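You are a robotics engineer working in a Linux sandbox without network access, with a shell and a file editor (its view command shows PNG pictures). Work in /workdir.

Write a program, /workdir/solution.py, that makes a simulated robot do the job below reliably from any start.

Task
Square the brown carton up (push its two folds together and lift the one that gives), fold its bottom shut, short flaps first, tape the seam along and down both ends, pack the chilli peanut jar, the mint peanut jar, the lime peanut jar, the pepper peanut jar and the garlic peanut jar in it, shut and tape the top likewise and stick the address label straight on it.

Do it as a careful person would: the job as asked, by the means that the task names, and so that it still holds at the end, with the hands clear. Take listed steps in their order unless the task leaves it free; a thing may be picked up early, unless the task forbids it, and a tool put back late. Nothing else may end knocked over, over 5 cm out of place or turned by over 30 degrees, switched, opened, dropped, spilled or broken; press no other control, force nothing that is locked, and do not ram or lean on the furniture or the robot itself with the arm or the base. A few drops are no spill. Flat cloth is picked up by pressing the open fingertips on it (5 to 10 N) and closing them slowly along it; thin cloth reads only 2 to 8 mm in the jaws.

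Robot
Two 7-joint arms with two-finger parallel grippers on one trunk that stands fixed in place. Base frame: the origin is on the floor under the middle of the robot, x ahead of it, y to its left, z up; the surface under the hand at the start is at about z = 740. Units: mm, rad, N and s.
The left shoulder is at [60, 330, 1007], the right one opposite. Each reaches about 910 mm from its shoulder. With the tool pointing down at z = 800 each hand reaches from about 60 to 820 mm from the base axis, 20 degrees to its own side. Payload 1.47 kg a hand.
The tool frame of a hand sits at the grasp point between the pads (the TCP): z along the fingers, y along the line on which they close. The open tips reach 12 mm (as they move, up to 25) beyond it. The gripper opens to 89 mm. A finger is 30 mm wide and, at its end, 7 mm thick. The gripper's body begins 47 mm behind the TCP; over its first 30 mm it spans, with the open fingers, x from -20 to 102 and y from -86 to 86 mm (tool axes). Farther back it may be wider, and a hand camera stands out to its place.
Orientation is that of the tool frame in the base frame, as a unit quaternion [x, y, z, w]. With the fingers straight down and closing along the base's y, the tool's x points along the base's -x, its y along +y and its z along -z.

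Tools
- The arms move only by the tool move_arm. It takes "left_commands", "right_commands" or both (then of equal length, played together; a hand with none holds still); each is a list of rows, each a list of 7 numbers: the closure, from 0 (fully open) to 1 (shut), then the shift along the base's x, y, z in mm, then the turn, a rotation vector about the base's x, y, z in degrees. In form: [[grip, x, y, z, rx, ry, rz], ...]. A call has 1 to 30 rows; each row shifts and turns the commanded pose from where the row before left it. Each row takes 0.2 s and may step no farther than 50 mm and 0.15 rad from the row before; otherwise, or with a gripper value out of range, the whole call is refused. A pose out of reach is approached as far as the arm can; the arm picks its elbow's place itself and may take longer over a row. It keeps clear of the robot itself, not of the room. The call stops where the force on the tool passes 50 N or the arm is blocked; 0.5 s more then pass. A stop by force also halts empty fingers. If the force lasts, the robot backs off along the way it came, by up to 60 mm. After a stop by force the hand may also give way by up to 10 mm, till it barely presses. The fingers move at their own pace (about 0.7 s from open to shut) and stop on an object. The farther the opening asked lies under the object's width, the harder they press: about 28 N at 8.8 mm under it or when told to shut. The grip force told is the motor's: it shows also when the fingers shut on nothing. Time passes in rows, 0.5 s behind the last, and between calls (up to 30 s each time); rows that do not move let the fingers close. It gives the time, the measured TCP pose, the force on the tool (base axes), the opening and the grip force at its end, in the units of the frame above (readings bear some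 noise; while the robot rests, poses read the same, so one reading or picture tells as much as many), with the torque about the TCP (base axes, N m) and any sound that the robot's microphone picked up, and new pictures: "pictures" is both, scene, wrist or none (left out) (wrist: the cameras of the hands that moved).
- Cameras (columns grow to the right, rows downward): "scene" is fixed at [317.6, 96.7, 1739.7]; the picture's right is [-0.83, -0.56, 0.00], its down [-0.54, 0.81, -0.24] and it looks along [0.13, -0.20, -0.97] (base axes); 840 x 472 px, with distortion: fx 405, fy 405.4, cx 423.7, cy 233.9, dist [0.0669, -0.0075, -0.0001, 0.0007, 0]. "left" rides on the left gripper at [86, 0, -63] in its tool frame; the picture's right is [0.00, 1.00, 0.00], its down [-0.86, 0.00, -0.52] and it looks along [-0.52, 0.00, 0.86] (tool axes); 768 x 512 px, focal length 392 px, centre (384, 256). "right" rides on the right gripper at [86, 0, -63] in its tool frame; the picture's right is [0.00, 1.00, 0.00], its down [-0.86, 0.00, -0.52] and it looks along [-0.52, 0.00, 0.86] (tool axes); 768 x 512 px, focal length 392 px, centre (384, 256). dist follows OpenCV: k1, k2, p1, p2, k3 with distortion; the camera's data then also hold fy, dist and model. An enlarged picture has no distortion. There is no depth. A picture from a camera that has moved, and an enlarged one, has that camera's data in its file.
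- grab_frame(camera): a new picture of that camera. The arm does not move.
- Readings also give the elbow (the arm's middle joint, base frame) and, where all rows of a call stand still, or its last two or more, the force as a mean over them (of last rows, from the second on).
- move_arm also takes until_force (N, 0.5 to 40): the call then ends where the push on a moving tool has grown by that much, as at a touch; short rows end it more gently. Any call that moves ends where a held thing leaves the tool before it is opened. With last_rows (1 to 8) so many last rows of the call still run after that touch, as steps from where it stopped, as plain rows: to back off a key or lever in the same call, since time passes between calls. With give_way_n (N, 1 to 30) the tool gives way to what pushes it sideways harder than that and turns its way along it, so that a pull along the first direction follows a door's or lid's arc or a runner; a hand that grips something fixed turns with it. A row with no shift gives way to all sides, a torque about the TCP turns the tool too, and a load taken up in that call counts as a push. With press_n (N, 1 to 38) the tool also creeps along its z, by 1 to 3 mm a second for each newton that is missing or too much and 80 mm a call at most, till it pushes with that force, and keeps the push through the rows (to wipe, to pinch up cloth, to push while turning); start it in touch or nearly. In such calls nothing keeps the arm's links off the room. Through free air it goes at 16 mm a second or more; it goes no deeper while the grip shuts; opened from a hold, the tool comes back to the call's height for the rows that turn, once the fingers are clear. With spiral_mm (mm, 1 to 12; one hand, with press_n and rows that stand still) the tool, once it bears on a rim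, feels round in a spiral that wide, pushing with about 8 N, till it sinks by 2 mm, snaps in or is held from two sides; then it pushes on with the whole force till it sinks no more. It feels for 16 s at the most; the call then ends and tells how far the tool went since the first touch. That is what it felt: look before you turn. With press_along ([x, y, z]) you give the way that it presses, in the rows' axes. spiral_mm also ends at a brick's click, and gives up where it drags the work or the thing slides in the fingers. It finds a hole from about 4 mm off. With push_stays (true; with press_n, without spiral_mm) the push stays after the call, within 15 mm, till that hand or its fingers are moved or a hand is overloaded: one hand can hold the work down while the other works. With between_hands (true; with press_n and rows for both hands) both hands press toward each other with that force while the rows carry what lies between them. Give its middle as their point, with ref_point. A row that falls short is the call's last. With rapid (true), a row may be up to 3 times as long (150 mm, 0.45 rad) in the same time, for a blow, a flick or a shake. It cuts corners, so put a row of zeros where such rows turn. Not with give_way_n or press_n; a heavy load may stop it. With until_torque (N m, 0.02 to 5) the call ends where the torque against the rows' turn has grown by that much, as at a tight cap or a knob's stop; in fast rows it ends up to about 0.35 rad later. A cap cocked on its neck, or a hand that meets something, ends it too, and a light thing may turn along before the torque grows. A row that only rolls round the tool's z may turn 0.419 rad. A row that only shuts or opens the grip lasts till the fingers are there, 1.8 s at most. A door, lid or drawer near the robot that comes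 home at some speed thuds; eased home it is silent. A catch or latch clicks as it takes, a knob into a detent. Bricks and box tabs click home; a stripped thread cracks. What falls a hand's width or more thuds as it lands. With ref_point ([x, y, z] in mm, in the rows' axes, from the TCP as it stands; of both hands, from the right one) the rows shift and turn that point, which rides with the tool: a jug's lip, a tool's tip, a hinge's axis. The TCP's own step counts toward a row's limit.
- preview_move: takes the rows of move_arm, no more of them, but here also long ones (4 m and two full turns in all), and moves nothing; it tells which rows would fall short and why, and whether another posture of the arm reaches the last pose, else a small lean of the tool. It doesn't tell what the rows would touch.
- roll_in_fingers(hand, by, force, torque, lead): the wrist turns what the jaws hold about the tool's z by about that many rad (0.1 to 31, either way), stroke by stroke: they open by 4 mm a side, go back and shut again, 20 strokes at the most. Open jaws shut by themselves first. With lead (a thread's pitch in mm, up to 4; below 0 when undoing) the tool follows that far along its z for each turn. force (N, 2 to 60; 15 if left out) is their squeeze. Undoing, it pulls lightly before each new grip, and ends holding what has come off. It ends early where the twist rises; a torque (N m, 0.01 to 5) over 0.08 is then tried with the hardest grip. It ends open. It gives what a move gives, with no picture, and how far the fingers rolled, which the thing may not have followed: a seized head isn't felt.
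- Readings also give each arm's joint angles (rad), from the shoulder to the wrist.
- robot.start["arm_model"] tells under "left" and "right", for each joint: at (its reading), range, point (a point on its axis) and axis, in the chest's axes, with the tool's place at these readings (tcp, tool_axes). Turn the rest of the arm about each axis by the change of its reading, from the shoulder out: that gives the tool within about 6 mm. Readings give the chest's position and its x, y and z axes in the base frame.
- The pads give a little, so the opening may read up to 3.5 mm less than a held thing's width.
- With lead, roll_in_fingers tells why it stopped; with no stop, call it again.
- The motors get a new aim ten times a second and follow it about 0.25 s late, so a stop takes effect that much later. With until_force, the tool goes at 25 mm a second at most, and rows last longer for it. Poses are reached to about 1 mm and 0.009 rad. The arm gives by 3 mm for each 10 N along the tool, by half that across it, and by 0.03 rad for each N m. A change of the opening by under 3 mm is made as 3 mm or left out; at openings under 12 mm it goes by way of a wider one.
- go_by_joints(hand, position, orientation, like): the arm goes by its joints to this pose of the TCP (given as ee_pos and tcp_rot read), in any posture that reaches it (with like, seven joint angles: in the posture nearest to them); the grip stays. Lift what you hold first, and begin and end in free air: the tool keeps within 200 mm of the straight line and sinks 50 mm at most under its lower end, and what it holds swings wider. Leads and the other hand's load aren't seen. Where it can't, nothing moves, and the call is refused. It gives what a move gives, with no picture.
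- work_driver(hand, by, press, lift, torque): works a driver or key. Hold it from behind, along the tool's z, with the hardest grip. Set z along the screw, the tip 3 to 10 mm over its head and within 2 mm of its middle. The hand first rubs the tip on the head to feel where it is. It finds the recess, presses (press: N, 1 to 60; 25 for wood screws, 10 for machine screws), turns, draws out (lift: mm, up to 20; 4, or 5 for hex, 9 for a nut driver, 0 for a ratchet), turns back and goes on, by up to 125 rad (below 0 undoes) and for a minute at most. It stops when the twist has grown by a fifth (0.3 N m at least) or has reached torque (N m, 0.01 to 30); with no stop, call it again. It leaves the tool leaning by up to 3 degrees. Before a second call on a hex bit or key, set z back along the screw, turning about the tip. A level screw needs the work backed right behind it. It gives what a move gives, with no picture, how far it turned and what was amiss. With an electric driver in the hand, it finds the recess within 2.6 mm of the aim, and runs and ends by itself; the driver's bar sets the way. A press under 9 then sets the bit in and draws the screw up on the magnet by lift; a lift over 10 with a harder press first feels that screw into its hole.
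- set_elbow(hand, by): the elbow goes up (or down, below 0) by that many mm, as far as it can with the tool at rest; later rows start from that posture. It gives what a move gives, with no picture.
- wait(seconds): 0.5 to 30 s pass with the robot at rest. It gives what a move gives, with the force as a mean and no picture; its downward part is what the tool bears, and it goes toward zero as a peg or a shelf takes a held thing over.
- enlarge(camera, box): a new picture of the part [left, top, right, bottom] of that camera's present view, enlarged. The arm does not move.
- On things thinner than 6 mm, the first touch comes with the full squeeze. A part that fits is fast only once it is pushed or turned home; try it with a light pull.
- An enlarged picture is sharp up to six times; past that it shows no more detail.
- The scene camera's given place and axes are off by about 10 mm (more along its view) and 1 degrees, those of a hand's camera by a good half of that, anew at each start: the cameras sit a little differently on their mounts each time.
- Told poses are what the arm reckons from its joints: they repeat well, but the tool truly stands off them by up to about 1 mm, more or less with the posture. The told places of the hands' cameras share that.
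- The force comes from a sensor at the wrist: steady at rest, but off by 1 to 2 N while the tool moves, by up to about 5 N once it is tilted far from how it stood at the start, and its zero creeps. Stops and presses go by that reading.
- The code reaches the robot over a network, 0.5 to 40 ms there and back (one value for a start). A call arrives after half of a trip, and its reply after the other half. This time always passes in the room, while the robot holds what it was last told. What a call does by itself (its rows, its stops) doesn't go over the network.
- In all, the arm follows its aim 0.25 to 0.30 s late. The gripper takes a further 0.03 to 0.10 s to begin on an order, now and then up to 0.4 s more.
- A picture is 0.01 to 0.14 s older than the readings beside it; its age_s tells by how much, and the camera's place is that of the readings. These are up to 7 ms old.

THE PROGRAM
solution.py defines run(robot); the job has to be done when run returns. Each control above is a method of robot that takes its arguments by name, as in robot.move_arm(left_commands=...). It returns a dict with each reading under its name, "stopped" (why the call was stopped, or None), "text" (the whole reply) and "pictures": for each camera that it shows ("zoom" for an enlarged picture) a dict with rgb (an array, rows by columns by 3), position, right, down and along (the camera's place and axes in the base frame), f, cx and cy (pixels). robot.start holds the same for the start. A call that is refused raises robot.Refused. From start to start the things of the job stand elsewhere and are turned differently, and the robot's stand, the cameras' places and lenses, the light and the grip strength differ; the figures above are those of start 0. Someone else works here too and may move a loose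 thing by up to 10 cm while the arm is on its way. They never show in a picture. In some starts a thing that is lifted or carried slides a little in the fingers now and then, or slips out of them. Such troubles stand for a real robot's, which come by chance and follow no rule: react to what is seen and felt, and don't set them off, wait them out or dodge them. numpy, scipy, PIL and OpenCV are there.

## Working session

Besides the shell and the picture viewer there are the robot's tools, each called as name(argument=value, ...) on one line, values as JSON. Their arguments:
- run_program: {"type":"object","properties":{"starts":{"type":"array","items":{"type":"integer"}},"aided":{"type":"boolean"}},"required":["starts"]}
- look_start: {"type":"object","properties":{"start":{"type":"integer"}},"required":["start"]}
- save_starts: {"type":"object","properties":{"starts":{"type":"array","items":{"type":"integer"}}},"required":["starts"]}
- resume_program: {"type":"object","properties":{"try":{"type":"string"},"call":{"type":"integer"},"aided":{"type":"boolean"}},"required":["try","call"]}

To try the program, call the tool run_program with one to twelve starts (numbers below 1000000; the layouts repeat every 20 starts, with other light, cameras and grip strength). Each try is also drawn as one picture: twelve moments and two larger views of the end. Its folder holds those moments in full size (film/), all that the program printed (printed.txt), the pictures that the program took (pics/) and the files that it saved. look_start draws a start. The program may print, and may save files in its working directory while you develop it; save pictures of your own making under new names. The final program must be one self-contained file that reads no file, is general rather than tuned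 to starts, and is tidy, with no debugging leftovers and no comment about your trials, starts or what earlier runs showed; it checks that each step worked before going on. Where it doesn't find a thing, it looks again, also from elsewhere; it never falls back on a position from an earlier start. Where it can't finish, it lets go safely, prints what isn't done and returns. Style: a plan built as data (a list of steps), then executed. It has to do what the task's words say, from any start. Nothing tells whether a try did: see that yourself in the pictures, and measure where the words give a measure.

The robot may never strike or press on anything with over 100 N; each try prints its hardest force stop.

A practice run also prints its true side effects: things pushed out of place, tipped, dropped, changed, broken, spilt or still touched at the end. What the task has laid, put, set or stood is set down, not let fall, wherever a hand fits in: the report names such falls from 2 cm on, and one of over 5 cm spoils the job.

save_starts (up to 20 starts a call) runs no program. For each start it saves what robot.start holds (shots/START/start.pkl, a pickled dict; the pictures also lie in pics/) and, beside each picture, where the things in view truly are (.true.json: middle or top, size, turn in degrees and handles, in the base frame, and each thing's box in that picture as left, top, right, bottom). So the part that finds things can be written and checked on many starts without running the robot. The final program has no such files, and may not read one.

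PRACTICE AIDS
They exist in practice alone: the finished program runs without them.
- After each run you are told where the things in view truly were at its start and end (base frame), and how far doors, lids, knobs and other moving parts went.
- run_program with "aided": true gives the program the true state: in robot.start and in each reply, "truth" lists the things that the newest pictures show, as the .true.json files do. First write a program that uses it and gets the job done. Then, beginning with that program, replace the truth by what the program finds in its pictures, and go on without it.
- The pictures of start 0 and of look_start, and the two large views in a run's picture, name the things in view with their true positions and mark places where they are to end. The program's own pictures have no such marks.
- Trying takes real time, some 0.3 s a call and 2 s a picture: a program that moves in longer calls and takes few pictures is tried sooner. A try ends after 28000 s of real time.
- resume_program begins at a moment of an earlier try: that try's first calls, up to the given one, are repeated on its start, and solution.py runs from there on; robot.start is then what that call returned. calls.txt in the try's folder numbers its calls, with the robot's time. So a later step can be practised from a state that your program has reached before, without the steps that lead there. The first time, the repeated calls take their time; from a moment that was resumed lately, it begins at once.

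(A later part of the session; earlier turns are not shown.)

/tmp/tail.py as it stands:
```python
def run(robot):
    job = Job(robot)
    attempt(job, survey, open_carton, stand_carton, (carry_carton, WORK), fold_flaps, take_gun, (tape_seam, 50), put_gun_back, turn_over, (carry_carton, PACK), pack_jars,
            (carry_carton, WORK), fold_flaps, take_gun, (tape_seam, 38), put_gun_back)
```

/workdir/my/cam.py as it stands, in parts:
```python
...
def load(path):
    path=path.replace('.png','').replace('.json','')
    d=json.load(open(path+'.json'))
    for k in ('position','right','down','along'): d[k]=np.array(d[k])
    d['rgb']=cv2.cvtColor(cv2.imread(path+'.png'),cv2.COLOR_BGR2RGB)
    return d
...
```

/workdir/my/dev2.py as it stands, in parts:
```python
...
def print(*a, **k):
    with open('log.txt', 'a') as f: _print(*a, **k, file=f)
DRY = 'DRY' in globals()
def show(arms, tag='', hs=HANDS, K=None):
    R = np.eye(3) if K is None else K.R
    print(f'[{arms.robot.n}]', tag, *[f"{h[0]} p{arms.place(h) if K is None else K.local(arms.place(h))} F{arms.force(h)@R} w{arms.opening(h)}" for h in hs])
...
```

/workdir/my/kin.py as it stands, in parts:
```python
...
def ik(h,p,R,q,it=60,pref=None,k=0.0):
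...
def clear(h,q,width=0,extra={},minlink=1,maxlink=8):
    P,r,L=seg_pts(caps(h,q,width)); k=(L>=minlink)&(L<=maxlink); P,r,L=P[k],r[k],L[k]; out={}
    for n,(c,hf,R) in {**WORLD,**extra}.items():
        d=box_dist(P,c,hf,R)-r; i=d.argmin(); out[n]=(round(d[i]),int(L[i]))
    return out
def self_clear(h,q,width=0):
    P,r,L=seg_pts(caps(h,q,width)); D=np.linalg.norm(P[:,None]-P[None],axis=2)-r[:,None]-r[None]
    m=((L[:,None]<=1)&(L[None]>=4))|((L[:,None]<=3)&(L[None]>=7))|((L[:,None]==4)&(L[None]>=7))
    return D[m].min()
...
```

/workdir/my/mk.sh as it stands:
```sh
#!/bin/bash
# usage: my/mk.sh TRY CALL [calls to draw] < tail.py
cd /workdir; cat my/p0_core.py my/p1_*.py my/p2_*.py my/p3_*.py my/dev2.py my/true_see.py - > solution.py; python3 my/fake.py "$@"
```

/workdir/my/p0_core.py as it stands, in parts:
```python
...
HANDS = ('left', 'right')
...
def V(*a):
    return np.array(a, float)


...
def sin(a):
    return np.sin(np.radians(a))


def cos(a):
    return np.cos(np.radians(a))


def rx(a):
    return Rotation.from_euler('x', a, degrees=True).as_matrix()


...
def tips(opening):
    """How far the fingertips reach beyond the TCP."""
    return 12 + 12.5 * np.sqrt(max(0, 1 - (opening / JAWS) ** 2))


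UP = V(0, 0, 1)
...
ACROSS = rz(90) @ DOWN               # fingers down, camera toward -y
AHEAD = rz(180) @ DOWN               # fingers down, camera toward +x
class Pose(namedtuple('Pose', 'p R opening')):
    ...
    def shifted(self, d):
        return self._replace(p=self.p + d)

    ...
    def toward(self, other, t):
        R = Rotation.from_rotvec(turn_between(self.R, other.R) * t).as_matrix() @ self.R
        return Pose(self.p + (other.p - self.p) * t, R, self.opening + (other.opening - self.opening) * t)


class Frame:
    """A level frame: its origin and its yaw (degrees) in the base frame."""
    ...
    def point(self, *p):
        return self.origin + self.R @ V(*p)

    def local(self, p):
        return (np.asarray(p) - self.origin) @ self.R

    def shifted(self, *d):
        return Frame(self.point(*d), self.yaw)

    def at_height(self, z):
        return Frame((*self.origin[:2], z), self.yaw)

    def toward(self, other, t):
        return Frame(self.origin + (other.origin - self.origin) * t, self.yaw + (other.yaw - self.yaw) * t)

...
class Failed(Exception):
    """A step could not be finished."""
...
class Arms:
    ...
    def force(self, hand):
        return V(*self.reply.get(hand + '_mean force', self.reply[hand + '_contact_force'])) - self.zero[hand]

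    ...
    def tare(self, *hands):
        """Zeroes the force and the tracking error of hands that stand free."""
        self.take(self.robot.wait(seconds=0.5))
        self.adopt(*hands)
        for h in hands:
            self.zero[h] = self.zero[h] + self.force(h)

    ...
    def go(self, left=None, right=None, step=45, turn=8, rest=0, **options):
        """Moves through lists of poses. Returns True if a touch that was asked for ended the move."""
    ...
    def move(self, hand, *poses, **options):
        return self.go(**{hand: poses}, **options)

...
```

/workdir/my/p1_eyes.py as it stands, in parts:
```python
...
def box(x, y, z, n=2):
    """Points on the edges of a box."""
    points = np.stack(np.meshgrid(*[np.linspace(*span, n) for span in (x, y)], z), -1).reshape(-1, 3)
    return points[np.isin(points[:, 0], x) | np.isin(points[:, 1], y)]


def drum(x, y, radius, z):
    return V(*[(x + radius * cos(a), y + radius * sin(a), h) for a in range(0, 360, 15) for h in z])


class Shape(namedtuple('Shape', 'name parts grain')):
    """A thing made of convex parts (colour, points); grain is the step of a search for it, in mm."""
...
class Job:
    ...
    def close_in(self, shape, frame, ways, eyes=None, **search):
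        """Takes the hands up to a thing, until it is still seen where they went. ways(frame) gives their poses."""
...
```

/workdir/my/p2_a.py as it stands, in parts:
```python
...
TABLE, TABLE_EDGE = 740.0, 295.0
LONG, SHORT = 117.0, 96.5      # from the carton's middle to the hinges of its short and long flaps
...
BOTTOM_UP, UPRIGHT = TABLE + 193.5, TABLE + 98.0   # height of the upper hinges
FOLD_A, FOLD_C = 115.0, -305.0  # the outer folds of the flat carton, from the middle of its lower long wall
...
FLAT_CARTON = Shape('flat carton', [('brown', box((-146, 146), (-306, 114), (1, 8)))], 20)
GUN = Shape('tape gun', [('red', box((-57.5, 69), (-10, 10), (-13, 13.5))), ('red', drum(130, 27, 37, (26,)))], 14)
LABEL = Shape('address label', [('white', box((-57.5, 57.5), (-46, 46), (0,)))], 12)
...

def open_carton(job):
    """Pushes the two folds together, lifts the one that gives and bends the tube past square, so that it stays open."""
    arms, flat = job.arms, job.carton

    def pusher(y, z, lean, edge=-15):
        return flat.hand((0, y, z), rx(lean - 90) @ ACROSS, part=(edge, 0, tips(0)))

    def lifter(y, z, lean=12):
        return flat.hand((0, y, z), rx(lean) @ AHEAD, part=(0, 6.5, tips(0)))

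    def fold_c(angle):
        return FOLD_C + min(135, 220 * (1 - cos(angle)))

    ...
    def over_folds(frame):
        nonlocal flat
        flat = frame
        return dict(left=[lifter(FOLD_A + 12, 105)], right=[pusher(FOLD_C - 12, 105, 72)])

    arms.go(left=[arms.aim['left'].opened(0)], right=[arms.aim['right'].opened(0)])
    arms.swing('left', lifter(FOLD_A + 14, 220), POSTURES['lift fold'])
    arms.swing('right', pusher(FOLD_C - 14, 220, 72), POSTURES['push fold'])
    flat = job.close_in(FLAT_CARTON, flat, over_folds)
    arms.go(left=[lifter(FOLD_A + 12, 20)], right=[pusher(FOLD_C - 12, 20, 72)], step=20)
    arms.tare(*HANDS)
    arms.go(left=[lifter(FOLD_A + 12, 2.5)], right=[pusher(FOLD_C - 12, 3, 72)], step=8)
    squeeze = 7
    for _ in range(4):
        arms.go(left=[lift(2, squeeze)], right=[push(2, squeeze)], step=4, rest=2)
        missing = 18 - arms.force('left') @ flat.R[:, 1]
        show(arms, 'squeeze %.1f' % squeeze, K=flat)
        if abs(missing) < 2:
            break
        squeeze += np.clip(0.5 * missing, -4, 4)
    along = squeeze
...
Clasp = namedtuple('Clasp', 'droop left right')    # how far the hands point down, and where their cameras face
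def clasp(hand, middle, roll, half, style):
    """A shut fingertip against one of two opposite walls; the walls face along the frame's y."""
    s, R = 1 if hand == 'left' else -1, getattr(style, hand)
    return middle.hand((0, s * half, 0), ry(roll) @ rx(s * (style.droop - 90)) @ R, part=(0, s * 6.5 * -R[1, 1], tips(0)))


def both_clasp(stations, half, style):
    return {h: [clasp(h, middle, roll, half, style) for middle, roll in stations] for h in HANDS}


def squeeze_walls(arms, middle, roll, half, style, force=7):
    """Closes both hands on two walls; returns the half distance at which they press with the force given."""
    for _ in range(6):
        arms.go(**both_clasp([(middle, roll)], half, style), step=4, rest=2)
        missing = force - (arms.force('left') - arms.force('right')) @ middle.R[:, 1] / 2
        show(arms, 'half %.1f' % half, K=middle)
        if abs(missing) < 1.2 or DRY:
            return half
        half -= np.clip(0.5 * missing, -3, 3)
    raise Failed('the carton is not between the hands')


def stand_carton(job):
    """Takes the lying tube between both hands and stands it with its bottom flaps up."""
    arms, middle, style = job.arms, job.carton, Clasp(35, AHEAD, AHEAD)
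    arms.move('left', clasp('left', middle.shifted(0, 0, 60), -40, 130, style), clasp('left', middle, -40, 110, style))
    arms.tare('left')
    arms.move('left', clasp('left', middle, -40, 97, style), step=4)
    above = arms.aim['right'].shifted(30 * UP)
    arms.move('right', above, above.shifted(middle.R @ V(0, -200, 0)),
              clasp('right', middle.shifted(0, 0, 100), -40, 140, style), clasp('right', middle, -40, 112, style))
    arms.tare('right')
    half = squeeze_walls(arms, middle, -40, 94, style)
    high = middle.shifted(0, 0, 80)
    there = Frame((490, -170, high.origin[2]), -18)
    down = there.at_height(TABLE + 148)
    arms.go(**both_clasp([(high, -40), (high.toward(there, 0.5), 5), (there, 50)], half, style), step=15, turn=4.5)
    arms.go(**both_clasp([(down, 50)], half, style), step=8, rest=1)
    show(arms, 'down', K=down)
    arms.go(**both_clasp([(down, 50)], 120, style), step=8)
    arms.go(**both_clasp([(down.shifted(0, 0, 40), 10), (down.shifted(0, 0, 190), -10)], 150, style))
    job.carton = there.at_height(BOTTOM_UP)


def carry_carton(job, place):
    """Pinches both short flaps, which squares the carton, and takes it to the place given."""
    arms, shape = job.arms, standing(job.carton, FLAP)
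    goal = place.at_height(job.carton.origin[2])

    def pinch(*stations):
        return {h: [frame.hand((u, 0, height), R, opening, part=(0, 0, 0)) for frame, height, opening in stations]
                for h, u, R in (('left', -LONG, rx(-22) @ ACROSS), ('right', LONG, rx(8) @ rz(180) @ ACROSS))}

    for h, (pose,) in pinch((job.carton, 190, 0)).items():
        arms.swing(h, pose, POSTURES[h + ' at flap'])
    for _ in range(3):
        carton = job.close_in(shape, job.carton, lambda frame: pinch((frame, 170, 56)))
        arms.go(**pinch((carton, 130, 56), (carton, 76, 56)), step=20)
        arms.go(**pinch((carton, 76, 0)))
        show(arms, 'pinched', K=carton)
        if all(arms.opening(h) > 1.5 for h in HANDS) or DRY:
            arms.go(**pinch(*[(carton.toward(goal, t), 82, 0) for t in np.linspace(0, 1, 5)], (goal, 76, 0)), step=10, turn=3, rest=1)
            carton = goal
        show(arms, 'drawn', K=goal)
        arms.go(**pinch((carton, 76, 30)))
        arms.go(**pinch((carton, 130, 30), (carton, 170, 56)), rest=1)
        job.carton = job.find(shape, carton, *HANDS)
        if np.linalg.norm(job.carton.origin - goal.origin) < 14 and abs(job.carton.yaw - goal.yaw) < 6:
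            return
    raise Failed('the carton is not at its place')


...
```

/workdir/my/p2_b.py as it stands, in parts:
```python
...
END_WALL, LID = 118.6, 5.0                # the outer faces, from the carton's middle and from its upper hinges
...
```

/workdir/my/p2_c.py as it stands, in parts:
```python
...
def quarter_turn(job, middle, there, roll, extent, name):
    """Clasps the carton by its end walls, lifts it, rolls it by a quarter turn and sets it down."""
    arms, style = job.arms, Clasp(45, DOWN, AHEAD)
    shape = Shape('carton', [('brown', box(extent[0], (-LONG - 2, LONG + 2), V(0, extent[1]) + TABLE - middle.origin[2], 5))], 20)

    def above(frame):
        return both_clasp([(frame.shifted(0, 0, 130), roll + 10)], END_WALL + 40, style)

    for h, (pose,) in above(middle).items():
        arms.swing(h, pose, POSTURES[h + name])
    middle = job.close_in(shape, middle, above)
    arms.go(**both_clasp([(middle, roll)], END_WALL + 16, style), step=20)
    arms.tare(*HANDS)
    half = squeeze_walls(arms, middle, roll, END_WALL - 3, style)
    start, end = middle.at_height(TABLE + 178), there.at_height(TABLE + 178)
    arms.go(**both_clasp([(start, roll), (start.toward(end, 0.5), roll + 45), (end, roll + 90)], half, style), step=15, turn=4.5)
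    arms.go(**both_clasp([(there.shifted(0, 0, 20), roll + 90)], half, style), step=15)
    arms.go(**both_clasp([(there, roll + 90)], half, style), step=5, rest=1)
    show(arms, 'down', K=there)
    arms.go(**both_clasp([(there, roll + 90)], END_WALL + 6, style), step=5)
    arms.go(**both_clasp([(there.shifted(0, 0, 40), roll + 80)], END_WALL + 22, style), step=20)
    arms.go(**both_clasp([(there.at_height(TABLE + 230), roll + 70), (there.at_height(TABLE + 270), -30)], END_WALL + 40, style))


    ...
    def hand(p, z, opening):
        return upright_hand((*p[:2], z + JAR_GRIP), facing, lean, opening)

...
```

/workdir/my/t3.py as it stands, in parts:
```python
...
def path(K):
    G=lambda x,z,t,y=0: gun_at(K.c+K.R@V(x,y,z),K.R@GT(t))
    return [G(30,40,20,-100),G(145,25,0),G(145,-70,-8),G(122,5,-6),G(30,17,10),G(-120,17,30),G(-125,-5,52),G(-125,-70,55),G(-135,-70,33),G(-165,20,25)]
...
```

```bash
cd /workdir; cat > my/t12.py <<'E'
import sys; sys.path.insert(0,'/workdir/my')
from kin import *
g={'DRY':True}; exec(open('my/p0_core.py').read()+open('my/p1_eyes.py').read()+open('my/p2_a.py').read(),g); globals().update({k:v for k,v in g.items() if k not in ('box',)})
np.set_printoptions(precision=2,suppress=True,linewidth=200)
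def follow(h,q,poses):
    out=[]
    for a,b in zip(poses,poses[1:]):
        for t in np.linspace(0,1,20):
            P=a.toward(b,t); q,e=ik(h,P.p,P.R,q)
        out.append((q,e)); print('   ',q,round(e,1),'wall',clear(h,q)['wall'],'self',round(self_clear(h,q)))
    return q
for c,yaw in (((477,-145),25),((477,-145),15),((445,-120),25),((500,-157),25),((463,-135),-13)):
  flat=Frame((*c,740),yaw); middle=flat.shifted(0,-305+135+95,118)
  for droop,roll in ((35,-40),(45,-40),(45,-30),(35,-25)):
    style=Clasp(droop,AHEAD,AHEAD); print(c,yaw,droop,roll)
    first=clasp('left',Frame(middle.point(0,0,60),0),-40,130,style)
    q,e=ik('left',first.p,first.R,[0.5,0.3,0.17,2.25,2.3,0.6,-1.95])
    there=Frame((490,-170,888),-18)
    follow('left',q,[first,clasp('left',middle,roll,97,style),clasp('left',there,roll+90,97,style)])
E
python3 my/t12.py
```

```text
(477, -145) 25 35 -40
    [ 2.04  0.72 -1.15  2.2   3.02  0.45 -1.55] 0.0 wall (69, 1) self 88
    [ 0.57  1.08 -0.52  1.01  1.38  1.99  0.27] 0.0 wall (110, 1) self 85
(477, -145) 25 45 -40
    [ 1.99  0.72 -1.09  2.04  3.03  0.14 -1.57] 0.0 wall (73, 1) self 87
    [0.29 1.23 0.19 0.61 0.74 1.92 0.52] 0.0 wall (110, 1) self 84
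(477, -145) 25 45 -30
    [ 1.67  0.48 -0.8   2.01  3.03  0.09 -1.71] 0.0 wall (101, 1) self 86
    [ 0.25  1.73  2.09  0.5   2.18 -1.61 -2.12] 201.7 wall (110, 1) self 54
(477, -145) 25 35 -25
    [ 1.11  0.31 -0.27  2.15  3.03  0.33 -1.91] 0.0 wall (110, 1) self 85
    [0.25 1.24 0.15 0.73 0.96 1.93 0.66] 0.0 wall (110, 1) self 83
(477, -145) 15 35 -40
    [ 0.68  0.3   0.13  2.21  3.02  0.48 -2.33] 0.0 wall (110, 1) self 83
    [0.14 1.04 0.36 1.05 0.74 1.66 0.41] 0.0 wall (99, 3) self 84
(477, -145) 15 45 -40
    [ 1.67  0.45 -0.81  2.11  3.02  0.26 -1.96] 0.0 wall (101, 1) self 85
    [ 0.36  1.23 -0.03  0.59  0.93  1.97  0.49] 0.0 wall (110, 1) self 84
(477, -145) 15 45 -30
    [ 0.86  0.33 -0.03  2.03  3.04  0.13 -2.16] 0.0 wall (110, 1) self 84
    [ 0.25  1.69  1.84  0.47  2.43 -1.51 -2.25] 224.5 wall (110, 1) self 68
(477, -145) 15 35 -25
    [ 0.6   0.31  0.21  2.15  2.66  0.35 -1.8 ] 0.0 wall (110, 1) self 86
    [0.18 1.26 0.33 0.75 0.81 1.88 0.69] 0.0 wall (110, 1) self 83
(445, -120) 25 35 -40
    [ 2.24  0.75 -1.28  2.35  3.03  0.48 -1.49] 0.0 wall (54, 1) self 88
    [ 0.61  1.1  -0.61  1.    1.45  2.03  0.26] 0.0 wall (110, 1) self 85
(445, -120) 25 45 -40
    [ 2.19  0.72 -1.22  2.19  3.04  0.17 -1.53] 0.0 wall (58, 1) self 88
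    [ 0.38  1.24 -0.09  0.58  0.98  1.99  0.48] 0.0 wall (110, 1) self 84
(445, -120) 25 45 -30
    [ 1.93  0.44 -1.02  2.17  3.05  0.13 -1.7 ] 0.0 wall (78, 1) self 86
    [0.28 1.38 0.31 0.42 0.72 2.02 0.72] 19.4 wall (110, 1) self 83
(445, -120) 25 35 -25
    [ 1.57  0.25 -0.71  2.31  3.    0.39 -1.8 ] 0.1 wall (110, 1) self 86
    [ 0.4   1.26 -0.27  0.71  1.31  2.06  0.61] 0.0 wall (110, 1) self 84
(500, -157) 25 35 -40
    [ 1.86  0.66 -1.01  2.11  3.04  0.42 -1.68] 0.0 wall (85, 1) self 86
    [ 0.52  1.06 -0.4   1.01  1.29  1.94  0.28] 0.0 wall (110, 1) self 85
(500, -157) 25 45 -40
    [ 1.86  0.72 -1.    1.95  3.03  0.12 -1.62] 0.0 wall (84, 1) self 87
    [ 0.24  1.68  2.09  0.52  2.1  -1.62 -2.2 ] 168.8 wall (110, 1) self 52
(500, -157) 25 45 -30
    [ 1.49  0.51 -0.65  1.91  3.05  0.06 -1.78] 0.0 wall (110, 1) self 86
    [ 0.28  1.72  2.09  0.47  2.18 -1.57 -2.14] 215.1 wall (110, 1) self 59
(500, -157) 25 35 -25
    [ 0.9   0.37 -0.08  2.05  3.03  0.3  -1.97] 0.0 wall (110, 1) self 85
    [0.14 1.27 0.46 0.75 0.71 1.84 0.72] 0.0 wall (108, 3) self 83
(463, -135) -13 35 -40
    [ 0.46  0.34  0.18  2.2   2.    0.7  -1.78] 0.0 wall (110, 1) self 86
    [0.29 1.02 0.06 1.03 0.96 1.77 0.34] 0.0 wall (110, 1) self 84
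(463, -135) -13 45 -40
    [ 0.53  0.29  0.21  2.18  2.13  0.44 -1.81] 0.1 wall (110, 1) self 85
    [0.32 1.23 0.12 0.6  0.81 1.94 0.51] 0.0 wall (110, 1) self 84
(463, -135) -13 45 -30
    [ 0.51  0.3   0.24  2.15  1.79  0.43 -1.38] 0.0 wall (110, 1) self 89
    [0.19 1.42 0.75 0.44 0.32 1.96 0.8 ] 18.7 wall (110, 1) self 83
(463, -135) -13 35 -25
    [ 0.44  0.36  0.18  2.13  1.69  0.69 -1.31] 0.0 wall (110, 1) self 90
    [0.27 1.24 0.11 0.73 1.   1.94 0.65] 0.0 wall (110, 1) self 83
```

```bash
cd /workdir; python3 - <<'E'
import re
s=open('my/p2_a.py').read()
a=s.index('def squeeze_walls'); b=s.index('def carry_carton')
new='''def squeeze_walls(arms, middle, roll, half, style, force=7):
    """Closes both hands on two walls; returns the half distance at which they press with the force given."""
    arms.tare(*HANDS)
    for _ in range(6):
        arms.go(**both_clasp([(middle, roll)], half, style), step=4, rest=2)
        missing = force - (arms.force('left') - arms.force('right')) @ middle.R[:, 1] / 2
        show(arms, 'half %.1f' % half, K=middle)
        if abs(missing) < 1.2 or DRY:
            return half
        half -= np.clip(0.5 * missing, -3, 3)
    raise Failed('the carton is not between the hands')


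def move_clasped(arms, middle, there, roll, turn, height, half, style):
    """Clasps the carton, lifts its middle to a height, rolls it by the turn on its way, sets it down and lets go."""
    pressing = squeeze_walls(arms, middle, roll, half - 3, style)
    start, end = middle.at_height(height), there.at_height(height)
    way = [(start.toward(end, t), roll + turn * t) for t in (0, 0.5, 1)] + [(there.shifted(0, 0, 15), roll + turn)]
    arms.holds = dict.fromkeys(HANDS, 'carton')
    arms.go(**both_clasp(way, pressing, style), step=15, turn=4.5)
    arms.holds = dict.fromkeys(HANDS)
    arms.go(**both_clasp([(there, roll + turn)], pressing, style), step=5, rest=1)
    show(arms, 'down', K=there)
    arms.go(**both_clasp([(there, roll + turn)], half + 7, style), step=5)


def stand_carton(job):
    """Takes the lying tube between both hands, lays it straight ahead and stands it with its bottom flaps up."""
    arms, middle, style = job.arms, job.carton, Clasp(35, AHEAD, AHEAD)
    lying, upright = Frame((490, -175, middle.origin[2]), -3), Frame((490, -170, TABLE + 148), -18)
    arms.move('left', clasp('left', middle.shifted(0, 0, 60), 15, 130, style), clasp('left', middle, 15, 110, style))
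    arms.move('left', clasp('left', middle, 15, SHORT + 2, style), step=4)
    above = arms.aim['right'].shifted(30 * UP)
    arms.move('right', above, above.shifted(middle.R @ V(0, -200, 0)),
              clasp('right', middle.shifted(0, 0, 100), 15, 140, style), clasp('right', middle, 15, 112, style))
    move_clasped(arms, middle, lying, 15, 0, TABLE + 135, SHORT, style)
    arms.go(**both_clasp([(lying, -40)], SHORT + 7, style))
    move_clasped(arms, lying, upright, -40, 90, TABLE + 198, SHORT, style)
    arms.go(**both_clasp([(upright, 50)], 120, style), step=8)
    arms.go(**both_clasp([(upright.shifted(0, 0, 40), 10), (upright.shifted(0, 0, 190), -10)], 150, style))
    job.carton = upright.at_height(BOTTOM_UP)


'''
s=s[:a]+new+s[b:]
s=s.replace('''        return flat.hand((0, y, z), rx(lean - 90) @ ACROSS, part=(edge, 0, tips(0)))''','''        return flat.hand((lane if edge < 0 else 0, y, z), rx(lean - 90) @ ACROSS, part=(edge, 0, tips(0)))''')
s=s.replace('''        return flat.hand((0, y, z), rx(lean) @ AHEAD, part=(0, 6.5, tips(0)))''','''        return flat.hand((lane, y, z), rx(lean) @ AHEAD, part=(0, 6.5, tips(0)))''')
s=s.replace('''    arms, flat = job.arms, job.carton

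    def pusher''','''    arms, flat, lane = job.arms, job.carton, 0

    def pusher''')
s=s.replace('''    flat = job.close_in(FLAT_CARTON, flat, over_folds)
''','''    flat = job.close_in(FLAT_CARTON, flat, over_folds)
    lane = free_lane(flat, job.gun)
    print('   lane', lane)  #dev
    arms.go(**over_folds(flat))
''')
s=s.replace('''def open_carton(job):''','''def free_lane(flat, gun):
    """How far from the middle of the folds the fingers must work to stay clear of the tape roll."""
    x, y, _ = flat.local(gun.point(*GUN_ROLL, 0))
    return max(range(-30, 31, 5), key=lambda lane: min(np.hypot(x - lane, y - FOLD_C + 41), 76) - 0.01 * abs(lane))


def open_carton(job):''')
s=s.replace("GUN = Shape('tape gun', [('red', box((-57.5, 69), (-10, 10), (-13, 13.5))), ('red', drum(130, 27, 37, (26,)))], 14)",
"GUN_ROLL = (130, 27)     # the middle of the tape roll, from the gun's handle\nGUN = Shape('tape gun', [('red', box((-57.5, 69), (-10, 10), (-13, 13.5))), ('red', drum(*GUN_ROLL, 37, (26,)))], 14)")
open('my/p2_a.py','w').write(s)
s=open('my/p2_c.py').read()
a=s.index("    arms.tare(*HANDS)\n    half = squeeze_walls"); b=s.index("    arms.go(**both_clasp([(there.shifted(0, 0, 40), roll + 80)]")
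s=s[:a]+"    move_clasped(arms, middle, there, roll, 90, TABLE + 178, END_WALL, style)\n"+s[b:]
open('my/p2_c.py','w').write(s)
E
python3 - <<'E'
import json,numpy as np
for L in range(16):
    T={}
    for c in ('scene','left','right'): T.update({t['name']:t for t in json.load(open(f'/workdir/shots/{L}/pics/000_{c}.true.json'))['things']})
    c=T['brown carton']; g=T.get('red tape gun')
    if not g: print(L,'nogun'); continue
    R=lambda a:np.array([[np.cos(np.radians(a)),-np.sin(np.radians(a))],[np.sin(np.radians(a)),np.cos(np.radians(a))]])
    loc=lambda p:(np.array(g['handles'][0][:2])+R(g['yaw'])@p-c['centre'][:2])@R(c['yaw']+90)
    x,y=loc([130,27]); lane=max(range(-30,31,5),key=lambda l:min(np.hypot(x-l,y+346),76)-0.01*abs(l))
    print(L,c['centre'],c['yaw']+90,'roll',np.round([x,y+305]),'handle',np.round(loc([-57,10])+[0,305]),np.round(loc([69,10])+[0,305]),'lane',lane,round(np.hypot(x-lane,y+346)))
E
for L in 0 7 10 13; do echo L$L; my/mk.sh $L 0 </dev/null | grep -v "link 8" | awk -F'[ :]' '$2<70 || /dry/' | cut -c1-200; done
```

```text
0 nogun
1 nogun
2 nogun
3 nogun
4 nogun
5 nogun
6 nogun
7 nogun
8 nogun
9 nogun
10 nogun
11 nogun
12 nogun
13 nogun
14 nogun
15 nogun
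L0
call 1 swing left: wall 14
call 32: pair -12.0 links (7, 8) row 11
call 34: pair -11.0 links (7, 8) row 0
call 35: pair -4.0 links (7, 8) row 0
call 36: pair 17.0 links (8, 8) row 0
dry ok 413 calls 681 s {'left': array([-0. , -0. ,  0.4,  2.6, -0.9, -0.4,  2.2]), 'right': array([ 0.2, -0. ,  0.1,  2. , -0. ,  1.2,  1. ])}
L7
call 1 swing left: wall 2
call 32: pair -1.0 links (7, 8) row 11
call 34: pair 0.0 links (7, 8) row 0
call 35: pair 4.0 links (7, 8) row 0
dry ok 413 calls 681 s {'left': array([-0. , -0. ,  0.4,  2.6, -0.9, -0.4,  2.2]), 'right': array([ 0.2, -0. ,  0.1,  2. , -0. ,  1.2,  1. ])}
L10
call 1 swing left: wall 1
call 32: pair -12.0 links (7, 8) row 11
call 34: pair -11.0 links (7, 8) row 0
call 35: pair -4.0 links (7, 8) row 0
call 36: pair 17.0 links (8, 8) row 0
dry ok 413 calls 682 s {'left': array([-0.1, -0. ,  0.5,  2.6, -0.9, -0.4,  2.2]), 'right': array([ 0.2, -0. ,  0.1,  2. , -0. ,  1.2,  1. ])}
L13
call 1 swing left: wall 3
call 32: pair -12.0 links (7, 8) row 11
call 34: pair -11.0 links (7, 8) row 0
call 35: pair -4.0 links (7, 8) row 0
call 36: pair 17.0 links (8, 8) row 0
dry ok 413 calls 681 s {'left': array([ 0. , -0. ,  0.3,  2.6, -0.9, -0.4,  2.2]), 'right': array([ 0.2, -0. ,  0.1,  2. , -0. ,  1.2,  1. ])}
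```

```bash
cd /workdir; sed -i 's/(lane if edge < 0 else 0, y, z)/(lane, y, z)/' my/p2_a.py; for L in 0 10; do echo L$L; my/mk.sh $L 0 </dev/null | grep -v "link 8" | cut -c1-200; grep lane /tmp/dry/log.txt; done; head -c 600 shots/0/pics/000_scene.true.json; python3 -c "
import json
print([t['name'] for t in json.load(open('/workdir/shots/0/pics/000_scene.true.json'))['things']])"
```

```text
L0
call 1 swing left: wall 14
call 32: pair -12.0 links (7, 8) row 11
call 34: pair -11.0 links (7, 8) row 0
call 35: pair -4.0 links (7, 8) row 0
call 36: pair 17.0 links (8, 8) row 0
call 80: pair 6.0 links (8, 8) row 8
call 81: pair 23.0 links (8, 8) row 0
call 148 swing left: sink 2
call 149 swing right: gun 8; line 10; sink -154
call 178 swing left: line -5
call 179 swing right: sink 17
call 278 swing left: pair 17
call 297: pair 6.0 links (8, 8) row 8
call 298: pair 23.0 links (8, 8) row 0
call 351: right self 11.65 row 11
call 352: right self 7.63 row 4
call 353: right self 8.96 row 0
call 366 swing left: sink -12
dry ok 413 calls 681 s {'left': array([-0. , -0. ,  0.4,  2.6, -0.9, -0.4,  2.2]), 'right': array([ 0.2, -0. ,  0.1,  2. , -0. ,  1.2,  1. ])}
   lane 0
L10
call 1 swing left: wall 1
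call 32: pair -12.0 links (7, 8) row 11
call 34: pair -11.0 links (7, 8) row 0
call 35: pair -4.0 links (7, 8) row 0
call 36: pair 17.0 links (8, 8) row 0
call 80: pair 6.0 links (8, 8) row 8
call 81: pair 23.0 links (8, 8) row 0
call 148 swing left: sink 2
call 149 swing right: gun 8; line 10; sink -154
call 178 swing left: line -5
call 179 swing right: sink 17
call 278 swing left: pair 17
call 297: pair 6.0 links (8, 8) row 8
call 298: pair 23.0 links (8, 8) row 0
call 351: right self 11.65 row 11
call 352: right self 7.62 row 4
call 353: right self 8.96 row 0
call 366 swing left: sink -60
dry ok 413 calls 682 s {'left': array([-0.1, -0. ,  0.5,  2.6, -0.9, -0.4,  2.2]), 'right': array([ 0.2, -0. ,  0.1,  2. , -0. ,  1.2,  1. ])}
   lane 0
{"time_s": 0.0, "things": [{"name": "brown carton", "centre": [465.0, -140.0, 742.0], "size": [230.0, 101.0, 4.0], "yaw": -89.0, "tilt": 0, "foot_top_z": [740.0, 743.0]}, {"name": "chilli peanut jar", "centre": [385.0, 168.0, 788.0], "size": [52.0, 52.0, 76.0], "yaw": -102.0, "tilt": 0, "foot_top_z": [750.0, 826.0], "box": [371, 333, 396, 357]}, {"name": "brown carton inside", "top": [421.0, -140.0, 838.0], "size": [218.0, 178.0], "yaw": -89.0}, {"name": "mint peanut jar", "centre": [426.0, 73.0, 788.0], "size": [52.0, 52.0, 76.0], "yaw": -93.0, "tilt": 0, "foot_top_z": [750.0, 826.0], "box": ['brown carton', 'chilli peanut jar', 'brown carton inside', 'mint peanut jar', 'lime peanut jar', 'pepper peanut jar', 'garlic peanut jar', 'address label', 'brown carton left wall', 'brown carton left bottom flap', 'brown carton front bottom flap', 'brown carton back wall', 'brown carton back bottom flap', 'brown carton left top flap', 'brown carton front top flap', 'jar board']
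```

```bash
cd /workdir; my/mk.sh 0 0 </dev/null | tail -1
```

```text
dry ok 413 calls 681 s {'left': array([-0. , -0. ,  0.4,  2.6, -0.9, -0.4,  2.2]), 'right': array([ 0.2, -0. ,  0.1,  2. , -0. ,  1.2,  1. ])}
```

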